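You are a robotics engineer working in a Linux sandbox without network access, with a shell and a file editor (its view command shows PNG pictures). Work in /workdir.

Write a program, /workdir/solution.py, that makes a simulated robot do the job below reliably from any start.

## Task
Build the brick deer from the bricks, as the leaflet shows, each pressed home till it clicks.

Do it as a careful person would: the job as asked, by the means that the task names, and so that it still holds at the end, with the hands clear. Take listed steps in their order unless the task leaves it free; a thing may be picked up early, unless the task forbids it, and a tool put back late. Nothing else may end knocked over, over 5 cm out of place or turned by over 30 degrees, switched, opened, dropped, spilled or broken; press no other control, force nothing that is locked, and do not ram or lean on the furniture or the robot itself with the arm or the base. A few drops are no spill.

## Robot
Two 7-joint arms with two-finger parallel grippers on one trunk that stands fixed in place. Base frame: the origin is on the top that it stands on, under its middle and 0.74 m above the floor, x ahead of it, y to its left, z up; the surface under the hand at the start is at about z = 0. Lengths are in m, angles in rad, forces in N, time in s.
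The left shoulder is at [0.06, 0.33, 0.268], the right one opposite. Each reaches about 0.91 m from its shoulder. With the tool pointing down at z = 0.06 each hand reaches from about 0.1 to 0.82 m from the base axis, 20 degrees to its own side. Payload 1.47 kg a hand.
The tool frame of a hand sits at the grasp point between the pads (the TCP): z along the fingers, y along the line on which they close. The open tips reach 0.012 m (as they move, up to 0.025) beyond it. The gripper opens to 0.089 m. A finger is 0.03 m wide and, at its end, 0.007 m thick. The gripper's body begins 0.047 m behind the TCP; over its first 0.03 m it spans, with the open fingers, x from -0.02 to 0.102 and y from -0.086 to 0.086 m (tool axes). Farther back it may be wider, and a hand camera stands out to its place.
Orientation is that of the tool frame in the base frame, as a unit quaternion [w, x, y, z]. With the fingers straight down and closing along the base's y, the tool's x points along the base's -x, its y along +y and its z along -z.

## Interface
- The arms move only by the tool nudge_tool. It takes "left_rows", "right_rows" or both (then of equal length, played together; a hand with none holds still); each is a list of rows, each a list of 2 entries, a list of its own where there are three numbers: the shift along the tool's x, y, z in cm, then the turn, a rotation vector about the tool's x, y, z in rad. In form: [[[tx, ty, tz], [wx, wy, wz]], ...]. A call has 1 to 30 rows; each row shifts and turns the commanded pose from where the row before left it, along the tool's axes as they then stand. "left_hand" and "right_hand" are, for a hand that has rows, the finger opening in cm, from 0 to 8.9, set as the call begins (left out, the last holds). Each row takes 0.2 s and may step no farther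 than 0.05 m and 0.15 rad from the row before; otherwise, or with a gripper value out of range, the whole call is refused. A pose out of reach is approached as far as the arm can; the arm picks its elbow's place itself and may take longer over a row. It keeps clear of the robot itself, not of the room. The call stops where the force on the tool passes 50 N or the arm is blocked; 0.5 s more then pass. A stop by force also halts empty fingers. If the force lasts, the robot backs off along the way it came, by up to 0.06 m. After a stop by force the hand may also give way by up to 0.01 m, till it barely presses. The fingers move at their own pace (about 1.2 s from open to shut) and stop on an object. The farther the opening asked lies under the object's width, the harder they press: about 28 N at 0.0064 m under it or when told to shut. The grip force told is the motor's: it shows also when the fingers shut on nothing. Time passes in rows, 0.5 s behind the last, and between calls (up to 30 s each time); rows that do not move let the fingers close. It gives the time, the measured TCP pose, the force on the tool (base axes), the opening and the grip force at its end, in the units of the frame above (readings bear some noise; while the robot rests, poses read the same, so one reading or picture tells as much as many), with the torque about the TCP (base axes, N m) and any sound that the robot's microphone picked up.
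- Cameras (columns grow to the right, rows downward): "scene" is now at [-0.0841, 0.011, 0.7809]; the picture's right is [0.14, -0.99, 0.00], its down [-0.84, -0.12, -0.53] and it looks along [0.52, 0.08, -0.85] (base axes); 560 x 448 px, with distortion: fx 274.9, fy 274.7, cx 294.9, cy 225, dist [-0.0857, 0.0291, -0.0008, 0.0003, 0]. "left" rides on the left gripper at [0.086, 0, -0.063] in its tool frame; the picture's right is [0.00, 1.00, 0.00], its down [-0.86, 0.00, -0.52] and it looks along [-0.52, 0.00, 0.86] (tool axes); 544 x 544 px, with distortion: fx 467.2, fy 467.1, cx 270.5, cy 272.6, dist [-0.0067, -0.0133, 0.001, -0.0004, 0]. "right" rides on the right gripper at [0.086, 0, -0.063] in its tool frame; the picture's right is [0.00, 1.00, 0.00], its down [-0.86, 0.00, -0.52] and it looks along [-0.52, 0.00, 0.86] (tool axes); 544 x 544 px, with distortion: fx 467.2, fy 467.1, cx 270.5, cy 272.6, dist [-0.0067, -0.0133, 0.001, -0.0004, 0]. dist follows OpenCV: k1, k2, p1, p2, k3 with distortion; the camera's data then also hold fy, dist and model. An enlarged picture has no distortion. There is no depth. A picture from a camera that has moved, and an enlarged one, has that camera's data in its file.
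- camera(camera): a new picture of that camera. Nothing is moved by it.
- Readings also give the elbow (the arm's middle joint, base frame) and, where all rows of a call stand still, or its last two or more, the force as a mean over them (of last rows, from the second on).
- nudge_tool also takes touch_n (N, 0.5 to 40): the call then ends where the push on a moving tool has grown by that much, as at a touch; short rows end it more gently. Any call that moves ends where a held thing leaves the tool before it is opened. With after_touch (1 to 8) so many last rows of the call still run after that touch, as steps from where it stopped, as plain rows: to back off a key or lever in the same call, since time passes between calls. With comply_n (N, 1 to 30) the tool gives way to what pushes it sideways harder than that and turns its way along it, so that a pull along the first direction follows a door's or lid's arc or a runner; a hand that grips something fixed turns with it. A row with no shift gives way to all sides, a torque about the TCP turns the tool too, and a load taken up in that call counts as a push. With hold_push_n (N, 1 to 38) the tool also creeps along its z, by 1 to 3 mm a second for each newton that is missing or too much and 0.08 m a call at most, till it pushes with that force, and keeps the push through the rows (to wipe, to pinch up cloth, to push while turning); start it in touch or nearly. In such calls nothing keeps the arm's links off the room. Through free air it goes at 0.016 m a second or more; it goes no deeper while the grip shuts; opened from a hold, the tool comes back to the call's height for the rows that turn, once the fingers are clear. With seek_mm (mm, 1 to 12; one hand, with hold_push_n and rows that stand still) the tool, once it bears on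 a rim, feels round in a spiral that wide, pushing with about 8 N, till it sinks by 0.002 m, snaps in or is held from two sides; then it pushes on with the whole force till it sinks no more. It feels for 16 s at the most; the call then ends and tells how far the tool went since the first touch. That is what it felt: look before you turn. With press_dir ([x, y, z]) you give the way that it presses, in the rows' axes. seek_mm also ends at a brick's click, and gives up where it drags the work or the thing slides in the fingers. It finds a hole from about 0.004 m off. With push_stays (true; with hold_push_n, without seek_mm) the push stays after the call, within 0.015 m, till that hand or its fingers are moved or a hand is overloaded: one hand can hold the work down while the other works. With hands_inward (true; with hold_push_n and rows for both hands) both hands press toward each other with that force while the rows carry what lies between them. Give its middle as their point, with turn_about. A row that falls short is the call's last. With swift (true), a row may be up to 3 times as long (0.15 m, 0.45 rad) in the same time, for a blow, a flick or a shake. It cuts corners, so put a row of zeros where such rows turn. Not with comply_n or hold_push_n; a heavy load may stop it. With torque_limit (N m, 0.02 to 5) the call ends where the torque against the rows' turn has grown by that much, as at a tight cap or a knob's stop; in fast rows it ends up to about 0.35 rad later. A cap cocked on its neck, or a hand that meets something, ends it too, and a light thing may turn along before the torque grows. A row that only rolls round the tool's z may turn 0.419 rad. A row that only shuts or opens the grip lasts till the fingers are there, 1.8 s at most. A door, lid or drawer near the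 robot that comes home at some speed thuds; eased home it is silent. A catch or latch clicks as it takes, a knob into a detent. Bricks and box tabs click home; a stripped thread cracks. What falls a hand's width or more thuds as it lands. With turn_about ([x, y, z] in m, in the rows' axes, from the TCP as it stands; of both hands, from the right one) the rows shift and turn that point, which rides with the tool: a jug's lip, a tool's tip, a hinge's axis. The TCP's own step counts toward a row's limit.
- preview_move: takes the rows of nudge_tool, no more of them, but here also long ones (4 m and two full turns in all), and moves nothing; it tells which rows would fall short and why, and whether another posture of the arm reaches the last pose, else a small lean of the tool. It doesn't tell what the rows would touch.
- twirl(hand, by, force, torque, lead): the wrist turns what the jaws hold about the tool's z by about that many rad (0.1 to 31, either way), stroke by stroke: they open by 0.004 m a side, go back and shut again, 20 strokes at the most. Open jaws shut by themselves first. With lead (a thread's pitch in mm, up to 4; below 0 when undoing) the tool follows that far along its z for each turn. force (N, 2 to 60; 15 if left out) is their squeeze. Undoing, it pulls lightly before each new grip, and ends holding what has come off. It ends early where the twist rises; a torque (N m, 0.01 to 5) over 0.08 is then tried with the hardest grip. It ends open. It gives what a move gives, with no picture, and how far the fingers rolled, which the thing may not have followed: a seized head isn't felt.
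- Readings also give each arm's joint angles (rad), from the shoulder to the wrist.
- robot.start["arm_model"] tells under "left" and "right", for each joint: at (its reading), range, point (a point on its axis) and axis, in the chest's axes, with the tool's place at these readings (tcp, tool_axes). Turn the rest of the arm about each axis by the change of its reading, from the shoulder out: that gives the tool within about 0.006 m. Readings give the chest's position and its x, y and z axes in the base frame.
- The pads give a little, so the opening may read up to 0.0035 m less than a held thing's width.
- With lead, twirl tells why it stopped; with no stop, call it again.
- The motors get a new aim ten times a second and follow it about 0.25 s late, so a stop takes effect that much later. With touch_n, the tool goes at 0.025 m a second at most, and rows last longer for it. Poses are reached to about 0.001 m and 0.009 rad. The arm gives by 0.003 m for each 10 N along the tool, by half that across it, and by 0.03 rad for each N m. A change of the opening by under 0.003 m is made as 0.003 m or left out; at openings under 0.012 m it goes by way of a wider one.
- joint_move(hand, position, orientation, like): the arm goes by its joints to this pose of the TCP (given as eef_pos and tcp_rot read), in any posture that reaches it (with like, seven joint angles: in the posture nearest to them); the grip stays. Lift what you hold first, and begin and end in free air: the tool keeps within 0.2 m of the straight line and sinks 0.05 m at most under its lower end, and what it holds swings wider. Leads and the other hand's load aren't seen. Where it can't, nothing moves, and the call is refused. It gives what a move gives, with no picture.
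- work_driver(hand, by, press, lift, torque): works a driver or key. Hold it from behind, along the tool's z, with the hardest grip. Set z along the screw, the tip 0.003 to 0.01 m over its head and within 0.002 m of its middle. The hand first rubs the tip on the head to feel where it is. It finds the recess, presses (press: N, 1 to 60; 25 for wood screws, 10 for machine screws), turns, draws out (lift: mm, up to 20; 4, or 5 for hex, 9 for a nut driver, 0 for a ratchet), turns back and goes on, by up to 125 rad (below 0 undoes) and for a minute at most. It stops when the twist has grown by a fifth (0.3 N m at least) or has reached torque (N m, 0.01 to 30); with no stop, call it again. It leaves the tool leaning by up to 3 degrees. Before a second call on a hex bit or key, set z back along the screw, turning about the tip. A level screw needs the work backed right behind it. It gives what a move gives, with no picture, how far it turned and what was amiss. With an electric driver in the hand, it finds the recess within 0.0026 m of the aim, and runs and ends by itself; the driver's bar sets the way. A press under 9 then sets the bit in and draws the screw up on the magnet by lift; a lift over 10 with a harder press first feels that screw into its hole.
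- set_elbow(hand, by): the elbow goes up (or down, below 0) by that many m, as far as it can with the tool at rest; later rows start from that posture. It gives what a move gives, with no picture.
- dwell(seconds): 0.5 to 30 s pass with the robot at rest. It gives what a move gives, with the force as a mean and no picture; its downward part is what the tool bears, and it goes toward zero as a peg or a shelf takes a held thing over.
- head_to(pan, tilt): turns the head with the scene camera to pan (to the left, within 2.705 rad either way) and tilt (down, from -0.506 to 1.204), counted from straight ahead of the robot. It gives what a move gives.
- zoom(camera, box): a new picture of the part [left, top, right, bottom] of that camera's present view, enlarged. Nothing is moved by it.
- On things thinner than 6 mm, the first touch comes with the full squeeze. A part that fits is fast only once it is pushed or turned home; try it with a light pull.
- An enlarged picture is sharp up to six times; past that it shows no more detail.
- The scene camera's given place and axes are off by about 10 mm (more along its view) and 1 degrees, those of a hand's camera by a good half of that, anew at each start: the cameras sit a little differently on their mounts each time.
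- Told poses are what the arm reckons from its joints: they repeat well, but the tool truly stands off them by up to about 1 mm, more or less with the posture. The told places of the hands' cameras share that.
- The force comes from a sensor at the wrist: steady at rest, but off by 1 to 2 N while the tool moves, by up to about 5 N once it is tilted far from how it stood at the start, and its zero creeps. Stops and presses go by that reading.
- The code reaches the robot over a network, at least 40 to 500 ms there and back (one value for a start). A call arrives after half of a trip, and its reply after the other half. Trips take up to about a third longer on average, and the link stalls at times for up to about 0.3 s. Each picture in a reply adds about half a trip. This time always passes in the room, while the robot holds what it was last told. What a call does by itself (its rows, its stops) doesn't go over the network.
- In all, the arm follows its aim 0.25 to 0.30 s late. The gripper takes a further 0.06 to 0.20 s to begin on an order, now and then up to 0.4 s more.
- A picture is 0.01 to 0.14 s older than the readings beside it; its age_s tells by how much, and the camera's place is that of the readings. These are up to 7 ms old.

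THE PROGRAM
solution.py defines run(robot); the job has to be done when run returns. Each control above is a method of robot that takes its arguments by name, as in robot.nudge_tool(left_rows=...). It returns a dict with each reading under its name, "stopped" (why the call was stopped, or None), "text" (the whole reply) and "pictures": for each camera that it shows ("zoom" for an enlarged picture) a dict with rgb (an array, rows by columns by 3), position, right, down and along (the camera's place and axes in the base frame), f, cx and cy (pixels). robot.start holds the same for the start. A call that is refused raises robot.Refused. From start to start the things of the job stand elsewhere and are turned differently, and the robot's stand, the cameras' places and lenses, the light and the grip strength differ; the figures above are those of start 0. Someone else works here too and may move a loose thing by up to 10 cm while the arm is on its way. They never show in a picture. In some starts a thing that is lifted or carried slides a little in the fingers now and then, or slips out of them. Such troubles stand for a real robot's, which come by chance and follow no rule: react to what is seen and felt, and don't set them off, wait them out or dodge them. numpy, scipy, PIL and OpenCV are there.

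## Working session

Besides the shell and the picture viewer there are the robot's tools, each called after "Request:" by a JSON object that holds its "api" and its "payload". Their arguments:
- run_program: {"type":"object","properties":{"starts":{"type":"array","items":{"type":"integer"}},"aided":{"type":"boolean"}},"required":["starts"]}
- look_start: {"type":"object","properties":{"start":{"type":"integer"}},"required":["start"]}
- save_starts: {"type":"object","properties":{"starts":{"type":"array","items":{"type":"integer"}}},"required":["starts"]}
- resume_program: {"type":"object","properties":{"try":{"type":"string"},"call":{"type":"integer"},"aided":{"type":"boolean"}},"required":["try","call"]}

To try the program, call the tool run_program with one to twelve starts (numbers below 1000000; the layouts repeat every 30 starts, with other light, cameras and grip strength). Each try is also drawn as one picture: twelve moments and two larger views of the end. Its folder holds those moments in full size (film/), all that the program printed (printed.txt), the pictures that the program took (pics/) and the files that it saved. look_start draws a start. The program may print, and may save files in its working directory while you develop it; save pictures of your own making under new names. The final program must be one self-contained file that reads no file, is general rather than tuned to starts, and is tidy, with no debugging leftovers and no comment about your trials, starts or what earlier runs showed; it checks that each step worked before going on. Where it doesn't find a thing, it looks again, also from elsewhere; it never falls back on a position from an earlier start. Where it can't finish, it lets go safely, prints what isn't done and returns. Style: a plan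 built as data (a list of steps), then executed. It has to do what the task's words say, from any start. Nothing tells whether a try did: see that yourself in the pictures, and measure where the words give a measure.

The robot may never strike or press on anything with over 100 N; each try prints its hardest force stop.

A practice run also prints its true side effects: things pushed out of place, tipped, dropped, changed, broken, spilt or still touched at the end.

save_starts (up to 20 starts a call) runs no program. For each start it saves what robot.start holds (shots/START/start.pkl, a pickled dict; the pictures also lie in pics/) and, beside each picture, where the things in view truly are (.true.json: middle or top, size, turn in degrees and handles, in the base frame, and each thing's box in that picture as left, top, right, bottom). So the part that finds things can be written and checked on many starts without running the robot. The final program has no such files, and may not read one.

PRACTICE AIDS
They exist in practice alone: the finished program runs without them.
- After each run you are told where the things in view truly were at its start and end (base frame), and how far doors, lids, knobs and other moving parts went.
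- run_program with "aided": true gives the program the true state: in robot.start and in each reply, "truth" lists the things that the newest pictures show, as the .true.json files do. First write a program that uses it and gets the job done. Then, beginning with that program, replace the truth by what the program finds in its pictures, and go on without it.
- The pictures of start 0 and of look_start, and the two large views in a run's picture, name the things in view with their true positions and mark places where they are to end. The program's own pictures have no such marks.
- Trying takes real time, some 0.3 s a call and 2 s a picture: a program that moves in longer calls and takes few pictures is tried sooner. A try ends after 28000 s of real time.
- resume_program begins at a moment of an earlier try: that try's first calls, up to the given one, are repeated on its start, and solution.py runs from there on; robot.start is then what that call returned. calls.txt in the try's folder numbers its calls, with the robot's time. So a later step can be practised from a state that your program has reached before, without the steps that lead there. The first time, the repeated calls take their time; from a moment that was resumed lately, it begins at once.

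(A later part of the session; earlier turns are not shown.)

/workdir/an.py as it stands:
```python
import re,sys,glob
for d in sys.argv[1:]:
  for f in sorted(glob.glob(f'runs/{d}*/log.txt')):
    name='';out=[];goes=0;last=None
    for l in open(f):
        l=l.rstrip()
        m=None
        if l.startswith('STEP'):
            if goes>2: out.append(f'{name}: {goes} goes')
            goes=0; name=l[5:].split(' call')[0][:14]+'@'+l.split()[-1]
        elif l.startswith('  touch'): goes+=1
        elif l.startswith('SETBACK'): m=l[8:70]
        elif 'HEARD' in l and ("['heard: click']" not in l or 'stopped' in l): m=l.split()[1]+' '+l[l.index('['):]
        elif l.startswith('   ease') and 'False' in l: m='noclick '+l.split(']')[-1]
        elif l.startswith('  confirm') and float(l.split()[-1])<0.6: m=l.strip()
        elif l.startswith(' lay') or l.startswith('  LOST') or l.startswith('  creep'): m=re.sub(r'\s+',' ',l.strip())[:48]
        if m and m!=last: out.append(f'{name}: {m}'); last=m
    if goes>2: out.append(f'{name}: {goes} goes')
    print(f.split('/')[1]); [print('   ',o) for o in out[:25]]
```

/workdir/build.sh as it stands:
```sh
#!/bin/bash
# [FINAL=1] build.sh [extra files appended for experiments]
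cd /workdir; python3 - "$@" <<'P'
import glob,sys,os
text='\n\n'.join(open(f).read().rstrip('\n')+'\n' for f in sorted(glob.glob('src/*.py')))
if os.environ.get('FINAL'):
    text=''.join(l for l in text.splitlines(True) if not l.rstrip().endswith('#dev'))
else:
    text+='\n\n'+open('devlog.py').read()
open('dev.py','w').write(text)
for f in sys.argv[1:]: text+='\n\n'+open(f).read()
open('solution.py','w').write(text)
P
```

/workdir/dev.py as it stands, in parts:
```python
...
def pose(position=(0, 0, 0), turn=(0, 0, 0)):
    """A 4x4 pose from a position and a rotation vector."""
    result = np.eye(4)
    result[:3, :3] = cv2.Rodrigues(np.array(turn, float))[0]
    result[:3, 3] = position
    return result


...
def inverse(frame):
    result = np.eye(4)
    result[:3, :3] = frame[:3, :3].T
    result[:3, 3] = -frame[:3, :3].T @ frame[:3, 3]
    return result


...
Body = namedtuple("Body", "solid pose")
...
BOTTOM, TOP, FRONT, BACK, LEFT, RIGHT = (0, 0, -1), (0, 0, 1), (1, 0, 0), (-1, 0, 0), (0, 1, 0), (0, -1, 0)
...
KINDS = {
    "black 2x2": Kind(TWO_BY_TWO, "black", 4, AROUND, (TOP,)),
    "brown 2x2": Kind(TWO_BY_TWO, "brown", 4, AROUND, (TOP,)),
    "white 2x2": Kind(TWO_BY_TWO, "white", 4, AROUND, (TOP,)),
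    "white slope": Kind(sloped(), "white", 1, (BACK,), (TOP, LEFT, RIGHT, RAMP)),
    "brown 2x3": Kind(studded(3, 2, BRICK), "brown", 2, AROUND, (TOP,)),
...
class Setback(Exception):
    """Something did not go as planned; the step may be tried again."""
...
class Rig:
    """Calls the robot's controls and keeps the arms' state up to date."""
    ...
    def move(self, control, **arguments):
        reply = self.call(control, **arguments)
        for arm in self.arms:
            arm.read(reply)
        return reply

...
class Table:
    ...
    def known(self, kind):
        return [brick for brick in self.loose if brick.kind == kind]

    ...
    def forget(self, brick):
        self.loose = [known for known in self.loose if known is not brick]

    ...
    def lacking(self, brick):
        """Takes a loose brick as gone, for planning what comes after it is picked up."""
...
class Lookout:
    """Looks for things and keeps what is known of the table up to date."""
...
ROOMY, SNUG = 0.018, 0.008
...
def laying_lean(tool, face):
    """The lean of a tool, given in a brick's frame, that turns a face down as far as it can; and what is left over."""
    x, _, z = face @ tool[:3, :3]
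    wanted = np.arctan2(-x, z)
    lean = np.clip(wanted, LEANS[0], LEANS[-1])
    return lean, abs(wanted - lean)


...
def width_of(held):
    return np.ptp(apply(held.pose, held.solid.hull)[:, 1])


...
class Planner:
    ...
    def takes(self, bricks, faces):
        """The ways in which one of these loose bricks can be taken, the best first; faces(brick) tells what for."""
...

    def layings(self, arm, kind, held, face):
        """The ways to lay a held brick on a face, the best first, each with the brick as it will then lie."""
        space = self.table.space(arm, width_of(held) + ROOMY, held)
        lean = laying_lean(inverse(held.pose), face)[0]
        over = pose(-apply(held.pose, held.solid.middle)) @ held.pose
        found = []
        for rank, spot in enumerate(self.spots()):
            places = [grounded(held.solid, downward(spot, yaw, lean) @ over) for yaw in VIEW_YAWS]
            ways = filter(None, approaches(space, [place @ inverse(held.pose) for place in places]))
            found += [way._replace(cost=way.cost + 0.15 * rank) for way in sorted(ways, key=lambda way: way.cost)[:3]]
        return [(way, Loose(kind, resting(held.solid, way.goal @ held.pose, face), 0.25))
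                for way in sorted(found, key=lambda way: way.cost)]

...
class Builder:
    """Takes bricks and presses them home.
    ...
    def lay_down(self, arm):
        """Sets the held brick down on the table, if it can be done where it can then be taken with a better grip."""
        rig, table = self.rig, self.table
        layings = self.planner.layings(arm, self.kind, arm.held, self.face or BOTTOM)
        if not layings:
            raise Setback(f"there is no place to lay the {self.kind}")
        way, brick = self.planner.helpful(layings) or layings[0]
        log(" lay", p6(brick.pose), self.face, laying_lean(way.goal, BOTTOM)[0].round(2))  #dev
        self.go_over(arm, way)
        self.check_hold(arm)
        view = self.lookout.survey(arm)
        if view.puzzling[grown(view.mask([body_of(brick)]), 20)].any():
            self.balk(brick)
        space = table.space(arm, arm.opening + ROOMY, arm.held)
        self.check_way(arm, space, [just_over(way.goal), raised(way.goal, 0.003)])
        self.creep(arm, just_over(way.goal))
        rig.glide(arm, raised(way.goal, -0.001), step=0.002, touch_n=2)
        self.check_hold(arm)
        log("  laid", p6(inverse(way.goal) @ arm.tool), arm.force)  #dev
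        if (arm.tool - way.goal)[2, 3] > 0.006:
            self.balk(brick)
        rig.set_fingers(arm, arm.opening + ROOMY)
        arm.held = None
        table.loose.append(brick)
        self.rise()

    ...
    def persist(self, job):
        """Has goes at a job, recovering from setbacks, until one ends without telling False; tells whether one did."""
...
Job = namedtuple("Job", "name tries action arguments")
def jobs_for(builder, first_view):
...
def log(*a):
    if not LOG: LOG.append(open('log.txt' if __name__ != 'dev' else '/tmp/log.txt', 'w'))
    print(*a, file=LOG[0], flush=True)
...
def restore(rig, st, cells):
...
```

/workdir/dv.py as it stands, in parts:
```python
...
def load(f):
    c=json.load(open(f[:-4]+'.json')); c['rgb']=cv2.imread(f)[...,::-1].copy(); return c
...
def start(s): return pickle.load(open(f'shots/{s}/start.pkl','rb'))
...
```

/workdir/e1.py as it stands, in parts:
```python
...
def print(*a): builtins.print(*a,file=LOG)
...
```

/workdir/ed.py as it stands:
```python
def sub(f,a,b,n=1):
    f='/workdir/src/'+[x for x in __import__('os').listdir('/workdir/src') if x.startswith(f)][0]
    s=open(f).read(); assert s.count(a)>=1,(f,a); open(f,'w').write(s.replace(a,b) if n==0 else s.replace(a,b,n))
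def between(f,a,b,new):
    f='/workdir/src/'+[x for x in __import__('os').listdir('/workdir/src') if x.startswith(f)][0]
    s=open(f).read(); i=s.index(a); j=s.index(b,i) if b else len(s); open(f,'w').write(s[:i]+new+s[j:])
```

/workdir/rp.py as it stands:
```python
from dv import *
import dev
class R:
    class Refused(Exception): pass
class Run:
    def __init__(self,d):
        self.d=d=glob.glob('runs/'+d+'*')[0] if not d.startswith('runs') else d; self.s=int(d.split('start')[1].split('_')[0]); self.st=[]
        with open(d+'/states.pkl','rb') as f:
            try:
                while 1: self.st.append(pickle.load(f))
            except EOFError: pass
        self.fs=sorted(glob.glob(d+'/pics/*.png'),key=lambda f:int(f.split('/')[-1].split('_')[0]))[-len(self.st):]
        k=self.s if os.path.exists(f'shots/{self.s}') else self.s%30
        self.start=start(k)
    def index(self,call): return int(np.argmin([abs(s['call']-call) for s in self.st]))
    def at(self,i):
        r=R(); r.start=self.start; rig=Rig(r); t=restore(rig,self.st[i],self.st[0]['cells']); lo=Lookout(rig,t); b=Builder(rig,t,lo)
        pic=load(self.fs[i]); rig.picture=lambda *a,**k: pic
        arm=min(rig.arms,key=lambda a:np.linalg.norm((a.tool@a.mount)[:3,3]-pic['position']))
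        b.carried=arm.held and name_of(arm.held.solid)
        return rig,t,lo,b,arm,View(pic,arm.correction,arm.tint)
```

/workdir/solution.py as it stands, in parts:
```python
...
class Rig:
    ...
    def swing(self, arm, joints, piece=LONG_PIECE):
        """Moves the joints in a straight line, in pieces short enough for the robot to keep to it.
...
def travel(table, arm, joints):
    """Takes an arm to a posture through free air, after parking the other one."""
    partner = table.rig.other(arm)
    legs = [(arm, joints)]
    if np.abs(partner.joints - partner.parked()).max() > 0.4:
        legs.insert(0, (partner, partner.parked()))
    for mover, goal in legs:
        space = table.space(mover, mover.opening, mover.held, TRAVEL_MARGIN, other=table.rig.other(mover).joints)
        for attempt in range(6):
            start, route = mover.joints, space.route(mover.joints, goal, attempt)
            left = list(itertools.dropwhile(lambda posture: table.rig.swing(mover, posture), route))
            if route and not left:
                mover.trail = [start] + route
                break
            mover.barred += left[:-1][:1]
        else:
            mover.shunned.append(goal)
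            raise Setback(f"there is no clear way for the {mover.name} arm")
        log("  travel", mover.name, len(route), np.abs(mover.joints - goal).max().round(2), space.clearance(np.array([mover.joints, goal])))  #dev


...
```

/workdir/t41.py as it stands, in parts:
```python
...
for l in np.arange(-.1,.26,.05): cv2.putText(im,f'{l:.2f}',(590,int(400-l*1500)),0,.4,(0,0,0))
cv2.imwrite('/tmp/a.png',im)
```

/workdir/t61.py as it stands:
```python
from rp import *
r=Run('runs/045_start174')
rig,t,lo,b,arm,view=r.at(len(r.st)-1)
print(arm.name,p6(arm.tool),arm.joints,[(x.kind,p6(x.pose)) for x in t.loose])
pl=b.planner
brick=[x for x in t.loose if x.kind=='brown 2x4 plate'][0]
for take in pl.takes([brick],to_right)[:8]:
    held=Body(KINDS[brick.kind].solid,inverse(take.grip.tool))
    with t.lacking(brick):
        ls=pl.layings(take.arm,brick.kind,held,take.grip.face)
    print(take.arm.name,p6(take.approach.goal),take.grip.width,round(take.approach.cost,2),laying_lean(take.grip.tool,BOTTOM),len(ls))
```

```bash
cd /workdir; awk '/STEP front hoof/{f=1} f' runs/045_start178/log.txt | head -62 | cut -c1-230; echo; awk '/STEP tail/{f=1} f' runs/045_start169/log.txt | head -24 | cut -c1-200
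```

```text
STEP front hoof call 61
  travel right 1 0.04 [0.05 0.05]
  survey right 3 5 known 10 green 0.0
 take black 2x2 right [848.74 -55.28   0.01   0.01   0.    39.21] (0, 0, -1) to (0, 0, -1) lean 0.75 0.032 0.93
  travel right 1 0.03 [0.05 0.05]
  survey right 2 0 known 10 green 0.0
  moved by [ 0.14 -0.68  0.03] from survey [-0.05  2.43 -0.2 ]
  gripped 0.0316 [ 0.04  0.   -0.48 -0.05  0.04 -0.33] [ 0.2 -0.2  0.5]
 lay [440.5   -4.98   0.    -0.    -0.   135.  ] (0, 0, -1) 0.75
  travel right 2 0.03 [0.0494 0.05  ]
  survey right 0 3 known 9 green 0.0
   HEARD 78 nudge_tool stopped in row 10 (right hand): the force on the tool changed by as much as was asked; the commanded pose now lies on the row's line, as far along as the tool got []
  laid [ 5.42  0.19 -6.85  0.13  0.08  0.19] [-0.2  0.9 -0.3]
SETBACK something lies where the black 2x2 was to be laid
STEP front hoof call 78
 lay [ 405.38 -185.99    0.     -0.      0.    -45.  ] (0, 0, -1) 0.75
  travel right 2 0.18 [0.0493 0.05  ]
  survey right 0 2 known 9 green 0.0
   HEARD 86 nudge_tool stopped in row 10 (right hand): the force on the tool changed by as much as was asked; the commanded pose now lies on the row's line, as far along as the tool got []
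  laid [ 6.17 -0.08 -6.15 -0.24 -0.03  0.32] [ 0.2 -0.5  1.1]
SETBACK something lies where the black 2x2 was to be laid
STEP front hoof call 86
 lay [180.06   7.99   0.     0.    -0.   180.  ] (0, 0, -1) 0.75
REFUSED [ 0.693  0.035  0.136  2.334 -0.468  1.089  0.517] [ 0.4928  0.3151  0.325   2.1355  0.4485  1.2839 -2.5696] joint_move was refused: it found no way there; nothing moved
  travel right 2 0.01 [0.0492 0.05  ]
  survey right 0 2 known 9 green 0.0
   HEARD 100 nudge_tool stopped in row 10 (right hand): the force on the tool changed by as much as was asked; the commanded pose now lies on the row's line, as far along as the tool got []
  laid [ 5.86 -0.79 -6.72  0.04 -0.2  -0.11] [-0.1  0.7 -0.3]
STEP front hoof call 103
 take black 2x2 right [180.06   7.99   0.     0.    -0.   180.  ] (0, 0, -1) to None lean -0.0 0.032 0.15
  travel right 1 0.08 [0.05 0.05]
  survey right 1 4 known 10 green 0.0
  moved by [-0.21 -0.29 -0.05] from survey [5.28 0.2  0.28]
  gripped 0.0316 [-0.38  0.49  0.08  0.11  0.    0.17] [ 0.1 -0.2  0. ]
  travel right 1 0.02 [0.05 0.05]
  held [ 0.33 -1.5  -0.53 -0.01  0.23  0.25] 0.7
  survey right 0 1 known 9 green 0.0
  seat [ 0.51 -0.57  0.47 -0.04] 0.86
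   HEARD 116 nudge_tool stopped in row 5 (right hand): the force on the tool changed by as much as was asked; the commanded pose now lies on the row's line, as far along as the tool got []
  creep stopped [-0.5 -0.5  3.2] [ 1.56  0.31 -7.51  0.13  0.19  0.24]
SETBACK the right hand was stopped on its way down
STEP front hoof call 116
 lay [ 178.98   47.97    0.      0.     -0.   -135.26] (0, 0, -1) 0.0
  travel right 1 0.06 [0.05 0.05]
  survey right 0 3 known 9 green 0.0
SETBACK something lies where the black 2x2 was to be laid
STEP front hoof call 120
 lay [ 484.81 -163.84    0.      0.      0.     89.74] (0, 0, -1) 0.0
  travel right 1 0.08 [0.05 0.05]
  survey right 0 3 known 9 green 0.0
SETBACK something lies where the black 2x2 was to be laid
STEP front hoof call 122
 lay [680.42   1.51   0.     0.     0.    89.74] (0, 0, -1) 0.0
  travel right 1 0.02 [0.05 0.05]
  survey right 1 2 known 9 green 0.0
   HEARD 127 nudge_tool stopped in row 8 (right hand): the force on the tool changed by as much as was asked; the commanded pose now lies on the row's line, as far along as the tool got []
  laid [ -0.07  -0.48 -12.88  -0.08   0.4   -0.4 ] [0.1 0.2 0.5]
STEP front hoof call 130
 take black 2x2 right [680.42   1.51   0.     0.     0.    89.74] (0, 0, -1) to None lean 0.0 0.032 0.45
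  travel right 1 0.06 [0.05 0.05]
  survey right 2 2 known 10 green 0.0
  moved by [-0.36 -0.41 -0.07] from survey [-3.6   0.97 -0.11]

STEP tail call 276
  travel left 1 0.0 [0.05 0.05]
  survey left 3 3 known 7 green 0.0
  travel left 1 0.01 [0.05 0.05]
  travel right 1 0.03 [0.05 0.05]
  survey right 3 2 known 8 green 0.0
  travel right 1 0.09 [0.05 0.05]
  survey right 3 3 known 9 green 0.0
SETBACK no hand can reach a white slope
STEP tail call 284
  travel right 1 0.02 [0.0374 0.0374]
  survey right 3 3 known 8 green 0.0
 take white slope right [ 31.77 197.61  -0.02  -0.     0.   135.96] (0, 0, -1) to (0, 0, -1) lean -0.55 0.032 1.41
  travel right 2 0.12 [0.0149 0.0146]
  survey right 0 2 known 7 green 0.0
SETBACK the white slope is not where it was
STEP tail call 290
  travel right 2 0.0 [0.0466 0.047 ]
  travel left 1 0.0 [0.05 0.05]
  survey left 0 1 known 7 green 0.0
  travel left 1 0.04 [0.05 0.05]
  travel right 1 0.05 [0.033  0.0324]
  survey right 4 3 known 7 green 0.0
  travel right 1 0.07 [0.05 0.05]
```

```bash
cd /workdir; awk '/STEP front hoof/{f=1} f' runs/045_start178/log.txt | sed -n 63,75p | cut -c1-200; cat > t62.py <<'E'
from rp import *
r=Run('runs/045_start178')
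ims=[]
for i,s in enumerate(r.st):
    if 74<=s['call']<=140:
        im=cv2.imread(r.fs[i]); im=cv2.resize(im,(400,400)); cv2.putText(im,str(s['call']),(5,20),0,0.7,(0,255,255),2); ims.append(im)
print(len(ims))
ims+= [np.zeros_like(ims[0])]*(-len(ims)%4)
cv2.imwrite('/tmp/a.png',np.vstack([np.hstack(ims[k:k+4]) for k in range(0,len(ims),4)]))
E
python3 t62.py
```

```text
  gripped 0.0316 [-0.07  0.08 -0.52  0.34 -0.   -0.03] [-0.1  0.2  0. ]
  travel right 1 0.01 [0.05 0.05]
  held [-0.94  0.52 -0.85 -0.03 -0.37  0.57] 0.67
  survey right 0 0 known 9 green 0.0
  seat [-0.14  1.44  1.18 -0.03] 0.8
  held [ 0.36 -0.17  0.18 -0.03 -0.4   0.04] 0.69
  seat [ 0.36  0.25 -0.11 -0.04] 0.76
  at [-2.04 -0.15 -4.02] -0.27
  at [-0.48 -0.41  0.28] 0.4
  at [-0.44 -0.35 -0.72] -0.27
  at [-0.44 -0.55  0.18] -0.17
  touch 4.03 [0.26 3.1 ] [0.1 0.1 2.3]
  held [-0.13  0.    0.34 -0.02 -0.47 -0.1 ] 0.68
12
```

View /tmp/a.png

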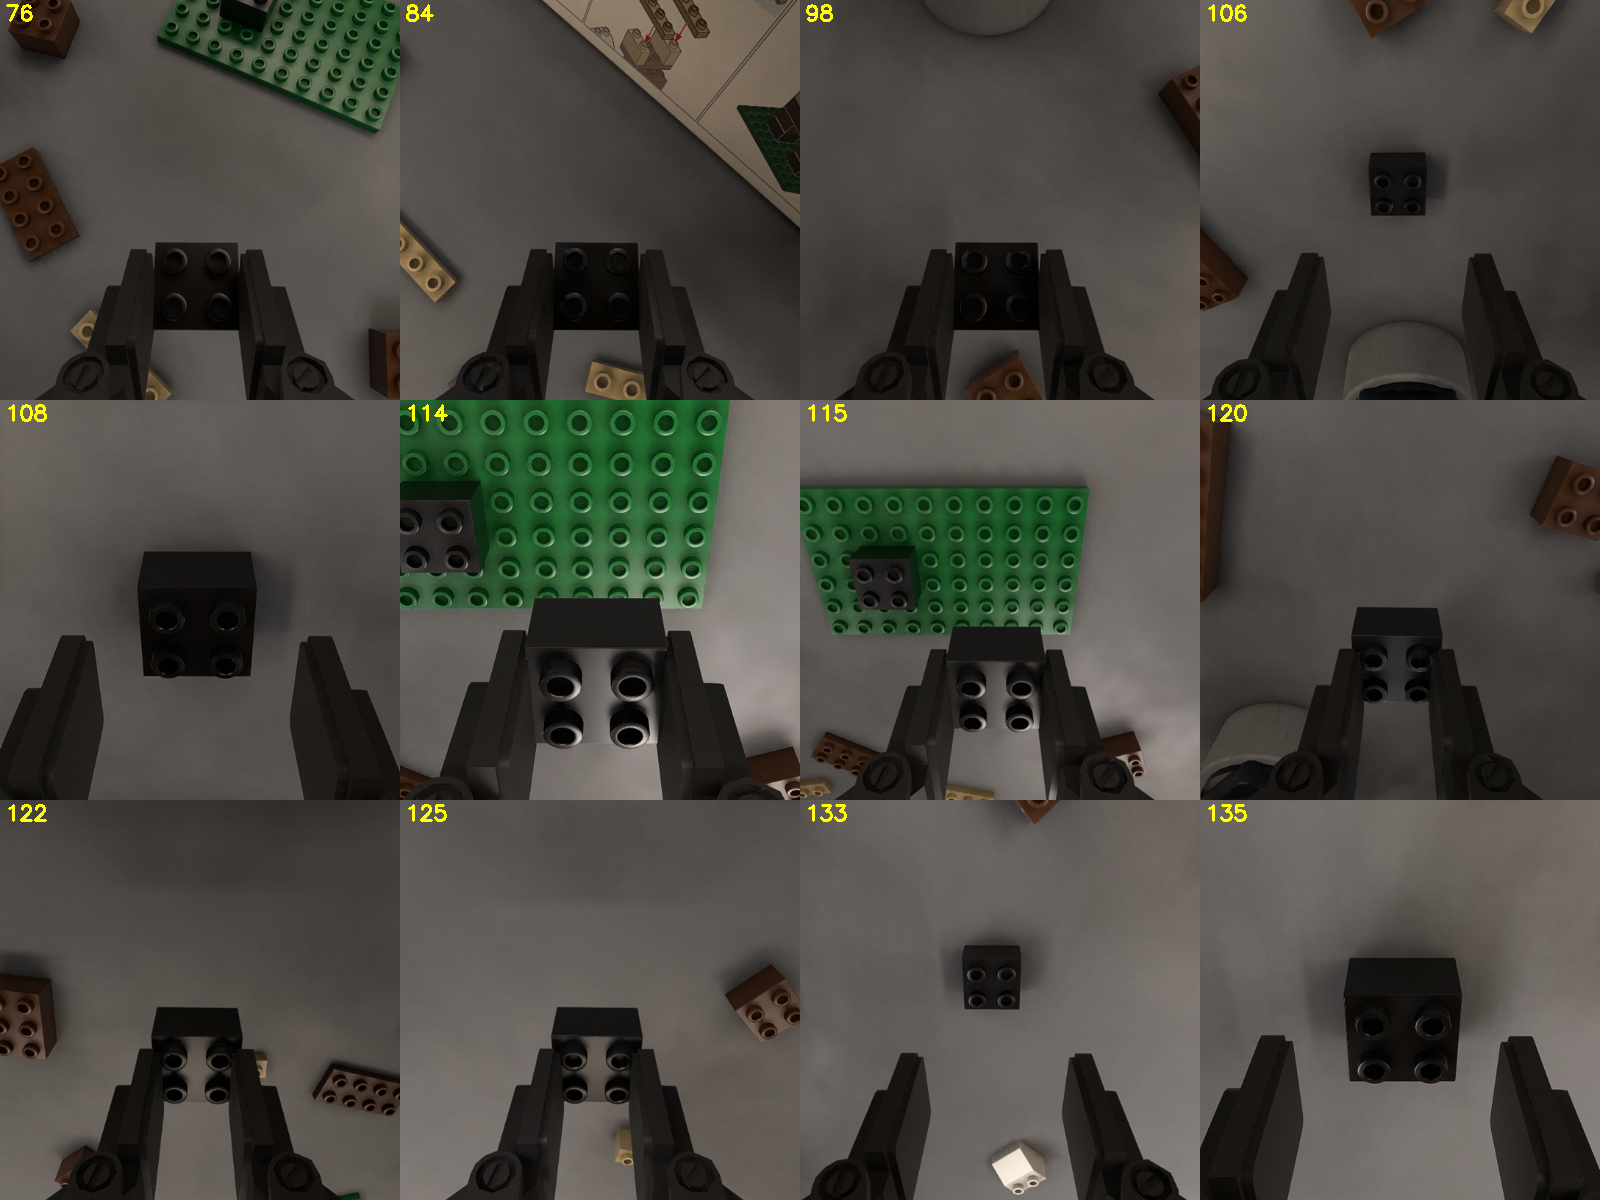

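```bash
cd /workdir; cat > /tmp/e.py <<'E'
import sys; sys.path.insert(0,'/workdir')
from ed import *
sub('70','''    def layings(self, arm, kind, held, face):
        """The ways to lay a held brick on a face, the best first, each with the brick as it will then lie."""
        space = self.table.space(arm, width_of(held) + ROOMY, held)
        lean = laying_lean(inverse(held.pose), face)[0]
''','''    def layings(self, arm, kind, held, face, less=0.0):
        """The ways to lay a held brick on a face, the best first, each with the brick as it will then lie.

        less: by how much the hand is to stay more upright than is best for the brick.
        """
        space = self.table.space(arm, width_of(held) + ROOMY, held)
        lean = laying_lean(inverse(held.pose), face)[0]
        lean -= np.clip(lean, -less, less)
''')
sub('80','''        layings = self.planner.layings(arm, self.kind, arm.held, self.face or BOTTOM)
        if not layings:
            raise Setback(f"there is no place to lay the {self.kind}")
''','''        for less in (0.0, 0.05, 0.12, 0.25, 0.5, 1.2):
            layings = self.planner.layings(arm, self.kind, arm.held, self.face or BOTTOM, less)
            if layings:
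                break
        else:
            raise Setback(f"there is no place to lay the {self.kind}")
''')
E
python3 /tmp/e.py; ./build.sh; cat >> t61.py <<'E'
take=pl.takes([brick],to_right)[0]
for off in [(-0.63,0,-0.19),(0.63,0,-0.19),(-1.5,0,0),(1.5,0,0),(0,0,1),(0,0,-1),(-2,0,2)]:
    held=Body(KINDS[brick.kind].solid,inverse(take.grip.tool@pose(np.array(off)/1000)))
    with t.lacking(brick):
        print(off,[len(pl.layings(take.arm,brick.kind,held,take.grip.face,less)) for less in (0,0.05,0.12,0.25,0.5,1.2)])
E
OMP_NUM_THREADS=1 python3 t61.py | tail -7; grep -n "def grounded" -A12 src/*.py; grep -n "def resting" -A14 src/*.py
```

```text
(-0.63, 0, -0.19) [30, 30, 30, 30, 30, 30]
(0.63, 0, -0.19) [30, 30, 30, 30, 30, 30]
(-1.5, 0, 0) [0, 30, 30, 30, 30, 30]
(1.5, 0, 0) [30, 30, 30, 30, 30, 30]
(0, 0, 1) [30, 30, 30, 30, 30, 30]
(0, 0, -1) [30, 30, 30, 30, 30, 30]
(-2, 0, 2) [0, 30, 30, 30, 30, 30]
src/20_solids.py:122:def grounded(solid, frame, floor=0.0):
src/20_solids.py-123-    return raised(frame, floor - apply(frame, solid.hull)[:, 2].min())
src/20_solids.py-124-
src/20_solids.py-125-
src/20_solids.py-126-def tipped(solid, frame, turn):
src/20_solids.py-127-    """The pose after a turn, given in the base's axes, about the solid's middle."""
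src/20_solids.py-128-    middle = apply(frame, solid.middle)
src/20_solids.py-129-    return pose(middle, turn) @ pose(-middle) @ frame
src/20_solids.py-130-
src/20_solids.py-131-
src/20_solids.py-132-def resting(solid, frame, face):
src/20_solids.py-133-    """The pose after tipping over onto a face by the shortest way."""
src/20_solids.py-134-    down = frame[:3, :3] @ unit(np.array(face, float))
src/20_solids.py:132:def resting(solid, frame, face):
src/20_solids.py-133-    """The pose after tipping over onto a face by the shortest way."""
src/20_solids.py-134-    down = frame[:3, :3] @ unit(np.array(face, float))
src/20_solids.py-135-    axis = np.cross(down, BOTTOM) + 1e-9 * frame[:3, 0]
src/20_solids.py-136-    return grounded(solid, tipped(solid, frame, unit(axis) * np.arccos(np.clip(-down[2], -1, 1))))
src/20_solids.py-137-
src/20_solids.py-138-
src/20_solids.py-139-def lying_poses(kind, point, yaw):
src/20_solids.py-140-    """The poses in which a brick can lie on the table about a point, with edges in this direction."""
src/20_solids.py-141-    faces, result = (BOTTOM,) + KINDS[kind].halfway + KINDS[kind].rests, []
src/20_solids.py-142-    for face, quarter in itertools.product(faces, range(4)):
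src/20_solids.py-143-        rest = resting(KINDS[kind].solid, flat(point[0], point[1], yaw + quarter * np.pi / 2), face)
src/20_solids.py-144-        if all(gap(nearest(alike(kind, rest), other), other)[1] > 0.01 for other in result):
src/20_solids.py-145-            result.append(rest)
src/20_solids.py-146-    return result
```

```bash
cd /workdir; cat > e_lay.py <<'E'
def run(robot):
    sts = []
    with open('/workdir/runs/045_start174/states.pkl', 'rb') as f:
        try:
            while 1: sts.append(pickle.load(f))
        except EOFError: pass
    class R: pass
    r = R(); r.start = pickle.load(open('/workdir/shots/24/start.pkl', 'rb'))
    rig = Rig(r); rig.robot = robot
    log('resume')
    table = restore(rig, sts[-1], sts[0]['cells'])
    builder = Builder(rig, table, Lookout(rig, table))
    brick = table.known('brown 2x4 plate')[0]
    take = builder.planner.takes([brick], to_right)[0]
    arm = take.arm
    arm.held = Body(KINDS[brick.kind].solid, inverse(take.grip.tool @ pose((-0.0013, 0, 0))))
    table.forget(brick)
    rig.move('dwell', seconds=0.5)
    builder.kind, builder.face = brick.kind, BOTTOM
    log('strict layings', len(builder.planner.layings(arm, brick.kind, arm.held, BOTTOM)))
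    for job in jobs_for(builder, None)[-7:] + [Job("leave", 4, builder.leave, [])]:
        print(job.name, builder.persist(job))
E
./build.sh e_lay.py
```

```text
(no output)
```

Request:
{"api": "resume_program", "payload": {"try": "045_start174", "call": 484}}

```text
start 174: the program ran to its end; ended at 1233 s after 260 calls; force stops 0; side effects: none; picture: runs/046_start174/film.png
truly, at the start (base frame, m): green base plate middle [0.497, -0.083, 0.005], turned 2.0 degrees; black two-by-two brick middle [0.309, -0.055, 0.012], turned -51.0 degrees; black two-by-two brick middle [0.402, 0.158, 0.012], turned 58.0 degrees; brown two-by-two brick middle [0.507, 0.105, 0.012], turned -4.0 degrees; brown two-by-two brick middle [0.724, 0.28, 0.012], turned 35.0 degrees; brown two-by-six brick middle [0.216, 0.178, 0.012], turned 91.0 degrees; white two-by-two sloped brick middle [0.816, -0.08, 0.012], turned 41.0 degrees; white two-by-two brick middle [0.668, -0.146, 0.012], turned -14.0 degrees; brown two-by-two brick middle [0.723, 0.173, 0.012], turned -116.0 degrees; brown two-by-three brick middle [0.733, -0.004, 0.012], turned 78.0 degrees; brown two-by-four building plate middle [0.321, 0.142, 0.005], turned 132.0 degrees; beige one-by-two brick middle [0.644, -0.211, 0.012], turned 50.0 degrees; beige one-by-two brick middle [0.12, 0.077, 0.012], turned -133.0 degrees; beige one-by-four building plate middle [0.439, 0.052, 0.005], turned -8.0 degrees; beige one-by-four building plate middle [0.609, 0.005, 0.005], turned -26.0 degrees; leaflet middle [0.547, -0.353, 0.133], turned -178.0 degrees
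truly, at the end (base frame, m): green base plate middle [0.482, -0.086, 0.005], turned 2.0 degrees; black two-by-two brick middle [0.514, -0.085, 0.018], turned -88.0 degrees; black two-by-two brick middle [0.45, -0.087, 0.018], turned 2.0 degrees; brown two-by-two brick middle [0.45, -0.087, 0.037], turned -88.0 degrees; brown two-by-two brick middle [0.514, -0.085, 0.095], turned -88.0 degrees; brown two-by-six brick middle [0.482, -0.086, 0.057], turned 2.0 degrees; white two-by-two sloped brick middle [0.45, -0.087, 0.076], turned 2.0 degrees; white two-by-two brick middle [0.514, -0.085, 0.076], turned -88.0 degrees; brown two-by-two brick middle [0.514, -0.085, 0.037], turned 92.0 degrees; brown two-by-three brick middle [0.522, -0.085, 0.114], turned -178.0 degrees; brown two-by-four building plate middle [0.514, -0.085, 0.127], turned 92.0 degrees; beige one-by-two brick middle [0.513, -0.061, 0.14], turned 2.0 degrees; beige one-by-two brick middle [0.515, -0.109, 0.14], turned -178.0 degrees; beige one-by-four building plate middle [0.515, -0.109, 0.153], turned 2.0 degrees; beige one-by-four building plate middle [0.513, -0.061, 0.153], turned 2.0 degrees
brow: the right arm was stopped: stopped (right hand): the held thing left the tool; the commanded pose is now the measured one
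brow: the brick is not in the right hand
brow True
right antler's stem True
left antler's stem True
right antler's top True
left antler's top True
firming the tail True
firming the left antler's top True
leave True
```

```bash
cd /workdir; head -16 runs/046_start174/log.txt | cut -c1-200; python3 an.py 045 2>&1 | cut -c1-220 | head -60
```

```text
resume
strict layings 0
STEP brow call 1
 lay [298.23  15.88   0.     0.    -0.   134.93] (0, 0, -1) 1.12
  travel left 2 0.01 [0.0121 0.0109]
  survey left 0 0 known 3 green 0.0
   HEARD 6 nudge_tool stopped in row 13 (left hand): the force on the tool changed by as much as was asked; the commanded pose now lies on the row's line, as far along as the tool got []
  laid [ 2.95  0.03 -0.86  0.03 -0.17  0.24] [-0.2 -0.5 -0.4]
STEP brow call 9
 take brown 2x4 plate right [298.23  15.88   0.     0.    -0.   134.93] (0, 0, -1) to None lean 0.0 0.064 0.0
  travel left 1 0.05 [0.05 0.05]
  travel right 1 0.15 [0.05 0.05]
  survey right 1 0 known 4 green 0.0
  moved by [-0.01 -0.   -0.06] from survey [-0.05  1.3   0.  ]
  gripped 0.0637 [ 0.09  0.13 -0.53  0.21  0.09 -0.09] [-0.3  0.3 -0.1]
   HEARD 22 joint_move stopped (right hand): the held thing left the tool; the commanded pose is now the measured one []
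045_start168
    front hoof@78: confirm 177 0.51
    body@190: lay [377.7 38.87 0. 0. 0. 90. ] (0, 0, -1) 0.25
    left antler's @504: lay [377.7 38.87 0. 0. 0. 0. ] (0, 0, -1) -0.55
    left antler's @504: 522 []
045_start169
    front hoof@79: the black 2x2 is not where it was
    tail@276: no hand can reach a white slope
    tail@284: the white slope is not where it was
    chest@349: 3 goes
    neck@393: lay [336.54 25.56 0. 0. 0. 135. ] (0, 0, -1) -0.
    left antler's @660: lay [ 379.3 67.64 0. -0. 0. -135. ] (0, 0, -1) -
    left antler's @660: 678 []
045_start170
    front hoof@69: the black 2x2 is not where it was
    hind leg@120: lay [309.35 106.94 0. -0. -0. 180. ] (0, 0, -1) 
    body@215: 3 goes
045_start171
    hind hoof@28: the black 2x2 is not where it was
    front leg@156: lay [ 374.64 -225.04 0. 0. -0. -45. ] (0, 0, -1)
    front leg@156: 172 []
    body@216: noclick  0.55 False
    chest@337: lay [ 354.97 -265.2 0. 0. 0. 45. ] (0, 0, -1) 0.
    chest@337: 352 []
    neck@398: lay [152.5 33.13 0. 0. 0. 135. ] (0, 0, -1) -0.5
    neck@398: 414 []
    left antler's @569: lay [390.84 235.11 0. -0. -0. 45. ] (0, 0, -1) -
    left antler's @569: 583 []
    left antler's @586: noclick  -0.25 False
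    left antler's @669: noclick  0.05 False
045_start172
    left antler's @494: noclick  -0.35 False
045_start173
    front hoof@72: 3 goes
    body@192: lay [408.55 -53.98 0. -0. 0. -90. ] (0, 0, -1) 0
    tail@252: the white slope is not where it was
    tail@255: lay [ 489.21 -113.1 0. 0. -0. -135. ] (0, 0, -1)
    tail@255: 270 []
045_start174
    tail@237: lay [ 318.33 -4.01 0. -0. 0. -135. ] (0, 0, -1) 
    tail@237: 252 []
    tail@255: 3 goes
    head@378: lay [ 298.23 15.88 0. -0. -0. -180. ] (0, 0, -1)
    head@378: 394 []
    brow@437: 447 ['heard: thud']
    brow@437: the right arm was stopped: stopped (right hand): the held thin
    brow@447: LOST at [ 504.5 -45.1 211. -179.16 -11.67 -1.44]
    brow@447: lay [263.61 -4.32 15.75 69.39 -69.12 -69.12] (0,
    brow@447: 471 []
    brow@474: there is no place to lay the brown 2x4 plate
045_start175
    hind leg@124: the brown 2x2 is not where it was
    right antler's@490: noclick  1.25 False
    right antler's@490: 3 goes
    left antler's @546: lay [432.88 3.39 0. 0. -0. -45. ] (0, 0, -1) -0.
    left antler's @546: 559 []
045_start176
    hind hoof@27: 3 goes
    front hoof@73: the black 2x2 is not where it was
    brow@417: lay [ 406.7 -107.37 0. 0. 0. -0. ] (0, 0, -1) 0.
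```

```bash
cd /workdir; rm -rf src_046; cp -r src src_046; grep -c CRASH runs/045*/log.txt runs/046*/log.txt; sed -n 16,34p runs/046_start174/log.txt | cut -c1-180; FINAL=1 ./build.sh; python3 unused.py solution.py; wc -l solution.py; awk 'length>120' solution.py | wc -l; grep -n "log(\|dump(\|p6(\|#dev\|open(\|pickle" solution.py
```

```text
runs/045_start168/log.txt:0
runs/045_start169/log.txt:0
runs/045_start170/log.txt:0
runs/045_start171/log.txt:0
runs/045_start172/log.txt:0
runs/045_start173/log.txt:0
runs/045_start174/log.txt:0
runs/045_start175/log.txt:0
runs/045_start176/log.txt:0
runs/045_start177/log.txt:0
runs/045_start178/log.txt:0
runs/045_start179/log.txt:0
runs/046_start174/log.txt:0
   HEARD 22 joint_move stopped (right hand): the held thing left the tool; the commanded pose is now the measured one []
SETBACK the right arm was stopped: stopped (right hand): the held thing left the tool; the commanded pose is now the measured one
STEP brow call 22
  travel right 1 0.06 [0.05 0.05]
SETBACK the brick is not in the right hand
STEP brow call 23
  LOST at [ 519.8   -82.2   227.4  -179.86   -3.06    0.18] 0.0
  travel right 1 0.01 [0.0309 0.032 ]
  travel left 1 0.04 [0.05 0.05]
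  survey left 2 2 known 4 green 0.0
 take brown 2x4 plate left [532.03  55.73   0.21   0.01   0.    94.37] (0, 0, -1) to None lean -0.0 0.064 0.12
  travel left 1 0.01 [0.0192 0.0196]
  survey left 2 1 known 4 green 0.0
  moved by [-0.09  0.12  0.09] from survey [-0.24 -0.44 -0.26]
  gripped 0.0637 [ 0.14 -0.37  0.29 -0.34 -0.01 -0.24] [-0.5  0.1  0.1]
  travel left 2 0.02 [0.05 0.05]
  held [-0.41 -0.22  0.8  -0.02  0.07  0.09] 0.81
  survey left 1 2 known 3 green 0.0
  seat [ 1.32 -0.96  0.27  0.1 ] 0.82
arg to_right brick
def run
lines 2549 long []
2549 solution.py
0
```

```bash
cd /workdir; sed -n 1,40p solution.py; echo ......; grep -n "^\s*#" solution.py | cut -c1-150; grep -n -i "start [0-9]\|trial\|earlier\|run [0-9]\|layout\|debug\|todo\|truth" solution.py; grep -n "CHANCE =" solution.py; tail -25 solution.py
```

```text
"""Builds the brick deer of the leaflet on its base plate."""

import itertools
import re
from collections import Counter, namedtuple
from contextlib import contextmanager

import cv2
import numpy as np
from scipy.ndimage import binary_fill_holes
from scipy.optimize import least_squares
from scipy.sparse.csgraph import dijkstra
from scipy.spatial.transform import Rotation

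PITCH = 0.016
BRICK = 0.0192
PLATE = 0.0064
STUD_HEIGHT = 0.00415
STUD_RADIUS = 0.0046
BORE_RADIUS = 0.00292
PLAY = 0.00025
SLOPE_LIP = 0.004
WALL = 0.003
TUBE_RADII, PIN_RADII = (0.0048, 0.0065), (0.0033,)
BASE_TOP = PLATE + STUD_HEIGHT

CHANCE = np.random.default_rng(0)


# ---------------------------------------------------------------- poses

def pose(position=(0, 0, 0), turn=(0, 0, 0)):
    """A 4x4 pose from a position and a rotation vector."""
    result = np.eye(4)
    result[:3, :3] = cv2.Rodrigues(np.array(turn, float))[0]
    result[:3, 3] = position
    return result


def flat(x, y, yaw, z=0.0):
......
30:# ---------------------------------------------------------------- poses
86:# ---------------------------------------------------------------- the plan
88:# The leaflet's steps: the brick, its middle on the base plate (in studs; x runs from the tail to the head),
89:# the height of its underside (in plates), whether it lies crosswise, and how many studs it is pressed onto.
108:# A push beside the neck can loosen the joints under it, so the finished deer is pressed once more from the top:
109:# the step whose brick is pressed, the spot (as above), the force, the fingers' opening (one on each antler),
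110:# and the part of the plan whose bricks have to stand upright after it.
123:# ---------------------------------------------------------------- solids
215:# A face is named by the direction, in the brick's frame, that points down when the brick lies on it.
219:# halfway: the faces from which one turn of the hand sets it upright; rests: other faces that it can land on.
304:# ---------------------------------------------------------------- pictures and edge fitting
522:# ---------------------------------------------------------------- the arms
524:# Balls that cover an upright arm: link, then x, y (towards the other arm) and z from the shoulder, and radius.
725:# ---------------------------------------------------------------- keeping clear of things
737:# The head's post: a round foot, a bracket on it, and a pole that leans back up to the head.
848:# ---------------------------------------------------------------- the robot's controls
957:# ---------------------------------------------------------------- finding the leaflet, the wall, the cup and the base
959:# The leaflet's frame stands on the table under its middle, with x towards the wall.
1088:# ---------------------------------------------------------------- finding loose bricks
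1310:# ---------------------------------------------------------------- what is known of the table
1453:# ---------------------------------------------------------------- moving about and looking
1814:# ---------------------------------------------------------------- choosing grips and postures
1824:# tool: its pose in the brick's frame; face: the one that the brick is to be laid on, or None if it is to be pressed.
2074:# ---------------------------------------------------------------- seeing a held brick and its seat
2148:# ---------------------------------------------------------------- building
2156:# The first go is set off on purpose: resting on top of the studs tells the seat's height exactly.
2520:# ---------------------------------------------------------------- the whole job
1118:    trials = np.radians(np.arange(90))
1119:    votes = np.exp(6 * (np.cos(4 * (yaws - trials[:, None])) - 1)) @ weights
1121:    return trials[peaks[np.argsort(-votes[peaks])][:2]]
1147:        trials = [grounded(solid, tipped(solid, frame, step * turn), floor) for turn in TILTS]
1148:        frame = max((slide_into(view, solid, trial, bounds) for trial in trials), key=lambda pair: pair[0])[1]
27:CHANCE = np.random.default_rng(0)
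def jobs_for(builder, first_view):
    lookout = builder.lookout
    return ([Job("finding the base plate", 3, lookout.spot_base, [first_view])]
            + [Job(f"calibrating the {arm.name} camera", 3, lookout.calibrate, [arm]) for arm in builder.rig.arms]
            + [Job("looking at the leaflet", 3, lookout.study_leaflet, [])]
            + [Job(step.name, TRIES, builder.build, [step]) for step in PLAN]
            + [Job(f"firming the {firming.step.name}", 3, builder.secure, [firming]) for firming in FIRMINGS])


def run(robot):
    rig = Rig(robot)
    try:
        table, view = look_over_room(rig)
    except Setback as setback:
        print(f"Nothing is built: {setback}")
        return
    builder = Builder(rig, table, Lookout(rig, table))
    jobs = jobs_for(builder, view)
    while jobs and builder.persist(jobs[0]):
        jobs.pop(0)
    builder.base_lost = False
    leaving = Job("taking the hands away", 4, builder.leave, [])
    if not builder.persist(leaving):
        jobs.append(leaving)
    print("Not done: " + ", ".join(job.name for job in jobs) if jobs else "The deer is built.")
```

```bash
cd /workdir; cat > /tmp/e.py <<'E'
import sys; sys.path.insert(0,'/workdir')
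from ed import *
sub('65','''            left = list(itertools.dropwhile(lambda posture: table.rig.swing(mover, posture), route))
            if route and not left:
                mover.trail = [start] + route
                break
            mover.barred += left[:-1][:1]
''','''            unreached = list(itertools.dropwhile(lambda posture: table.rig.swing(mover, posture), route))
            if route and not unreached:
                mover.trail = [start] + route
                break
            if len(unreached) > 1:
                mover.barred.append(unreached[0])
''')
E
python3 /tmp/e.py; FINAL=1 ./build.sh; python3 unused.py solution.py; python3 -c "import solution"; rm -rf src_047; cp -r src src_047; cp solution.py final_047.py; md5sum solution.py
```

```text
arg to_right brick
def run
lines 2550 long []
e0d0a994557fa59d5d5ebc7aa0c3c01e  solution.py
```

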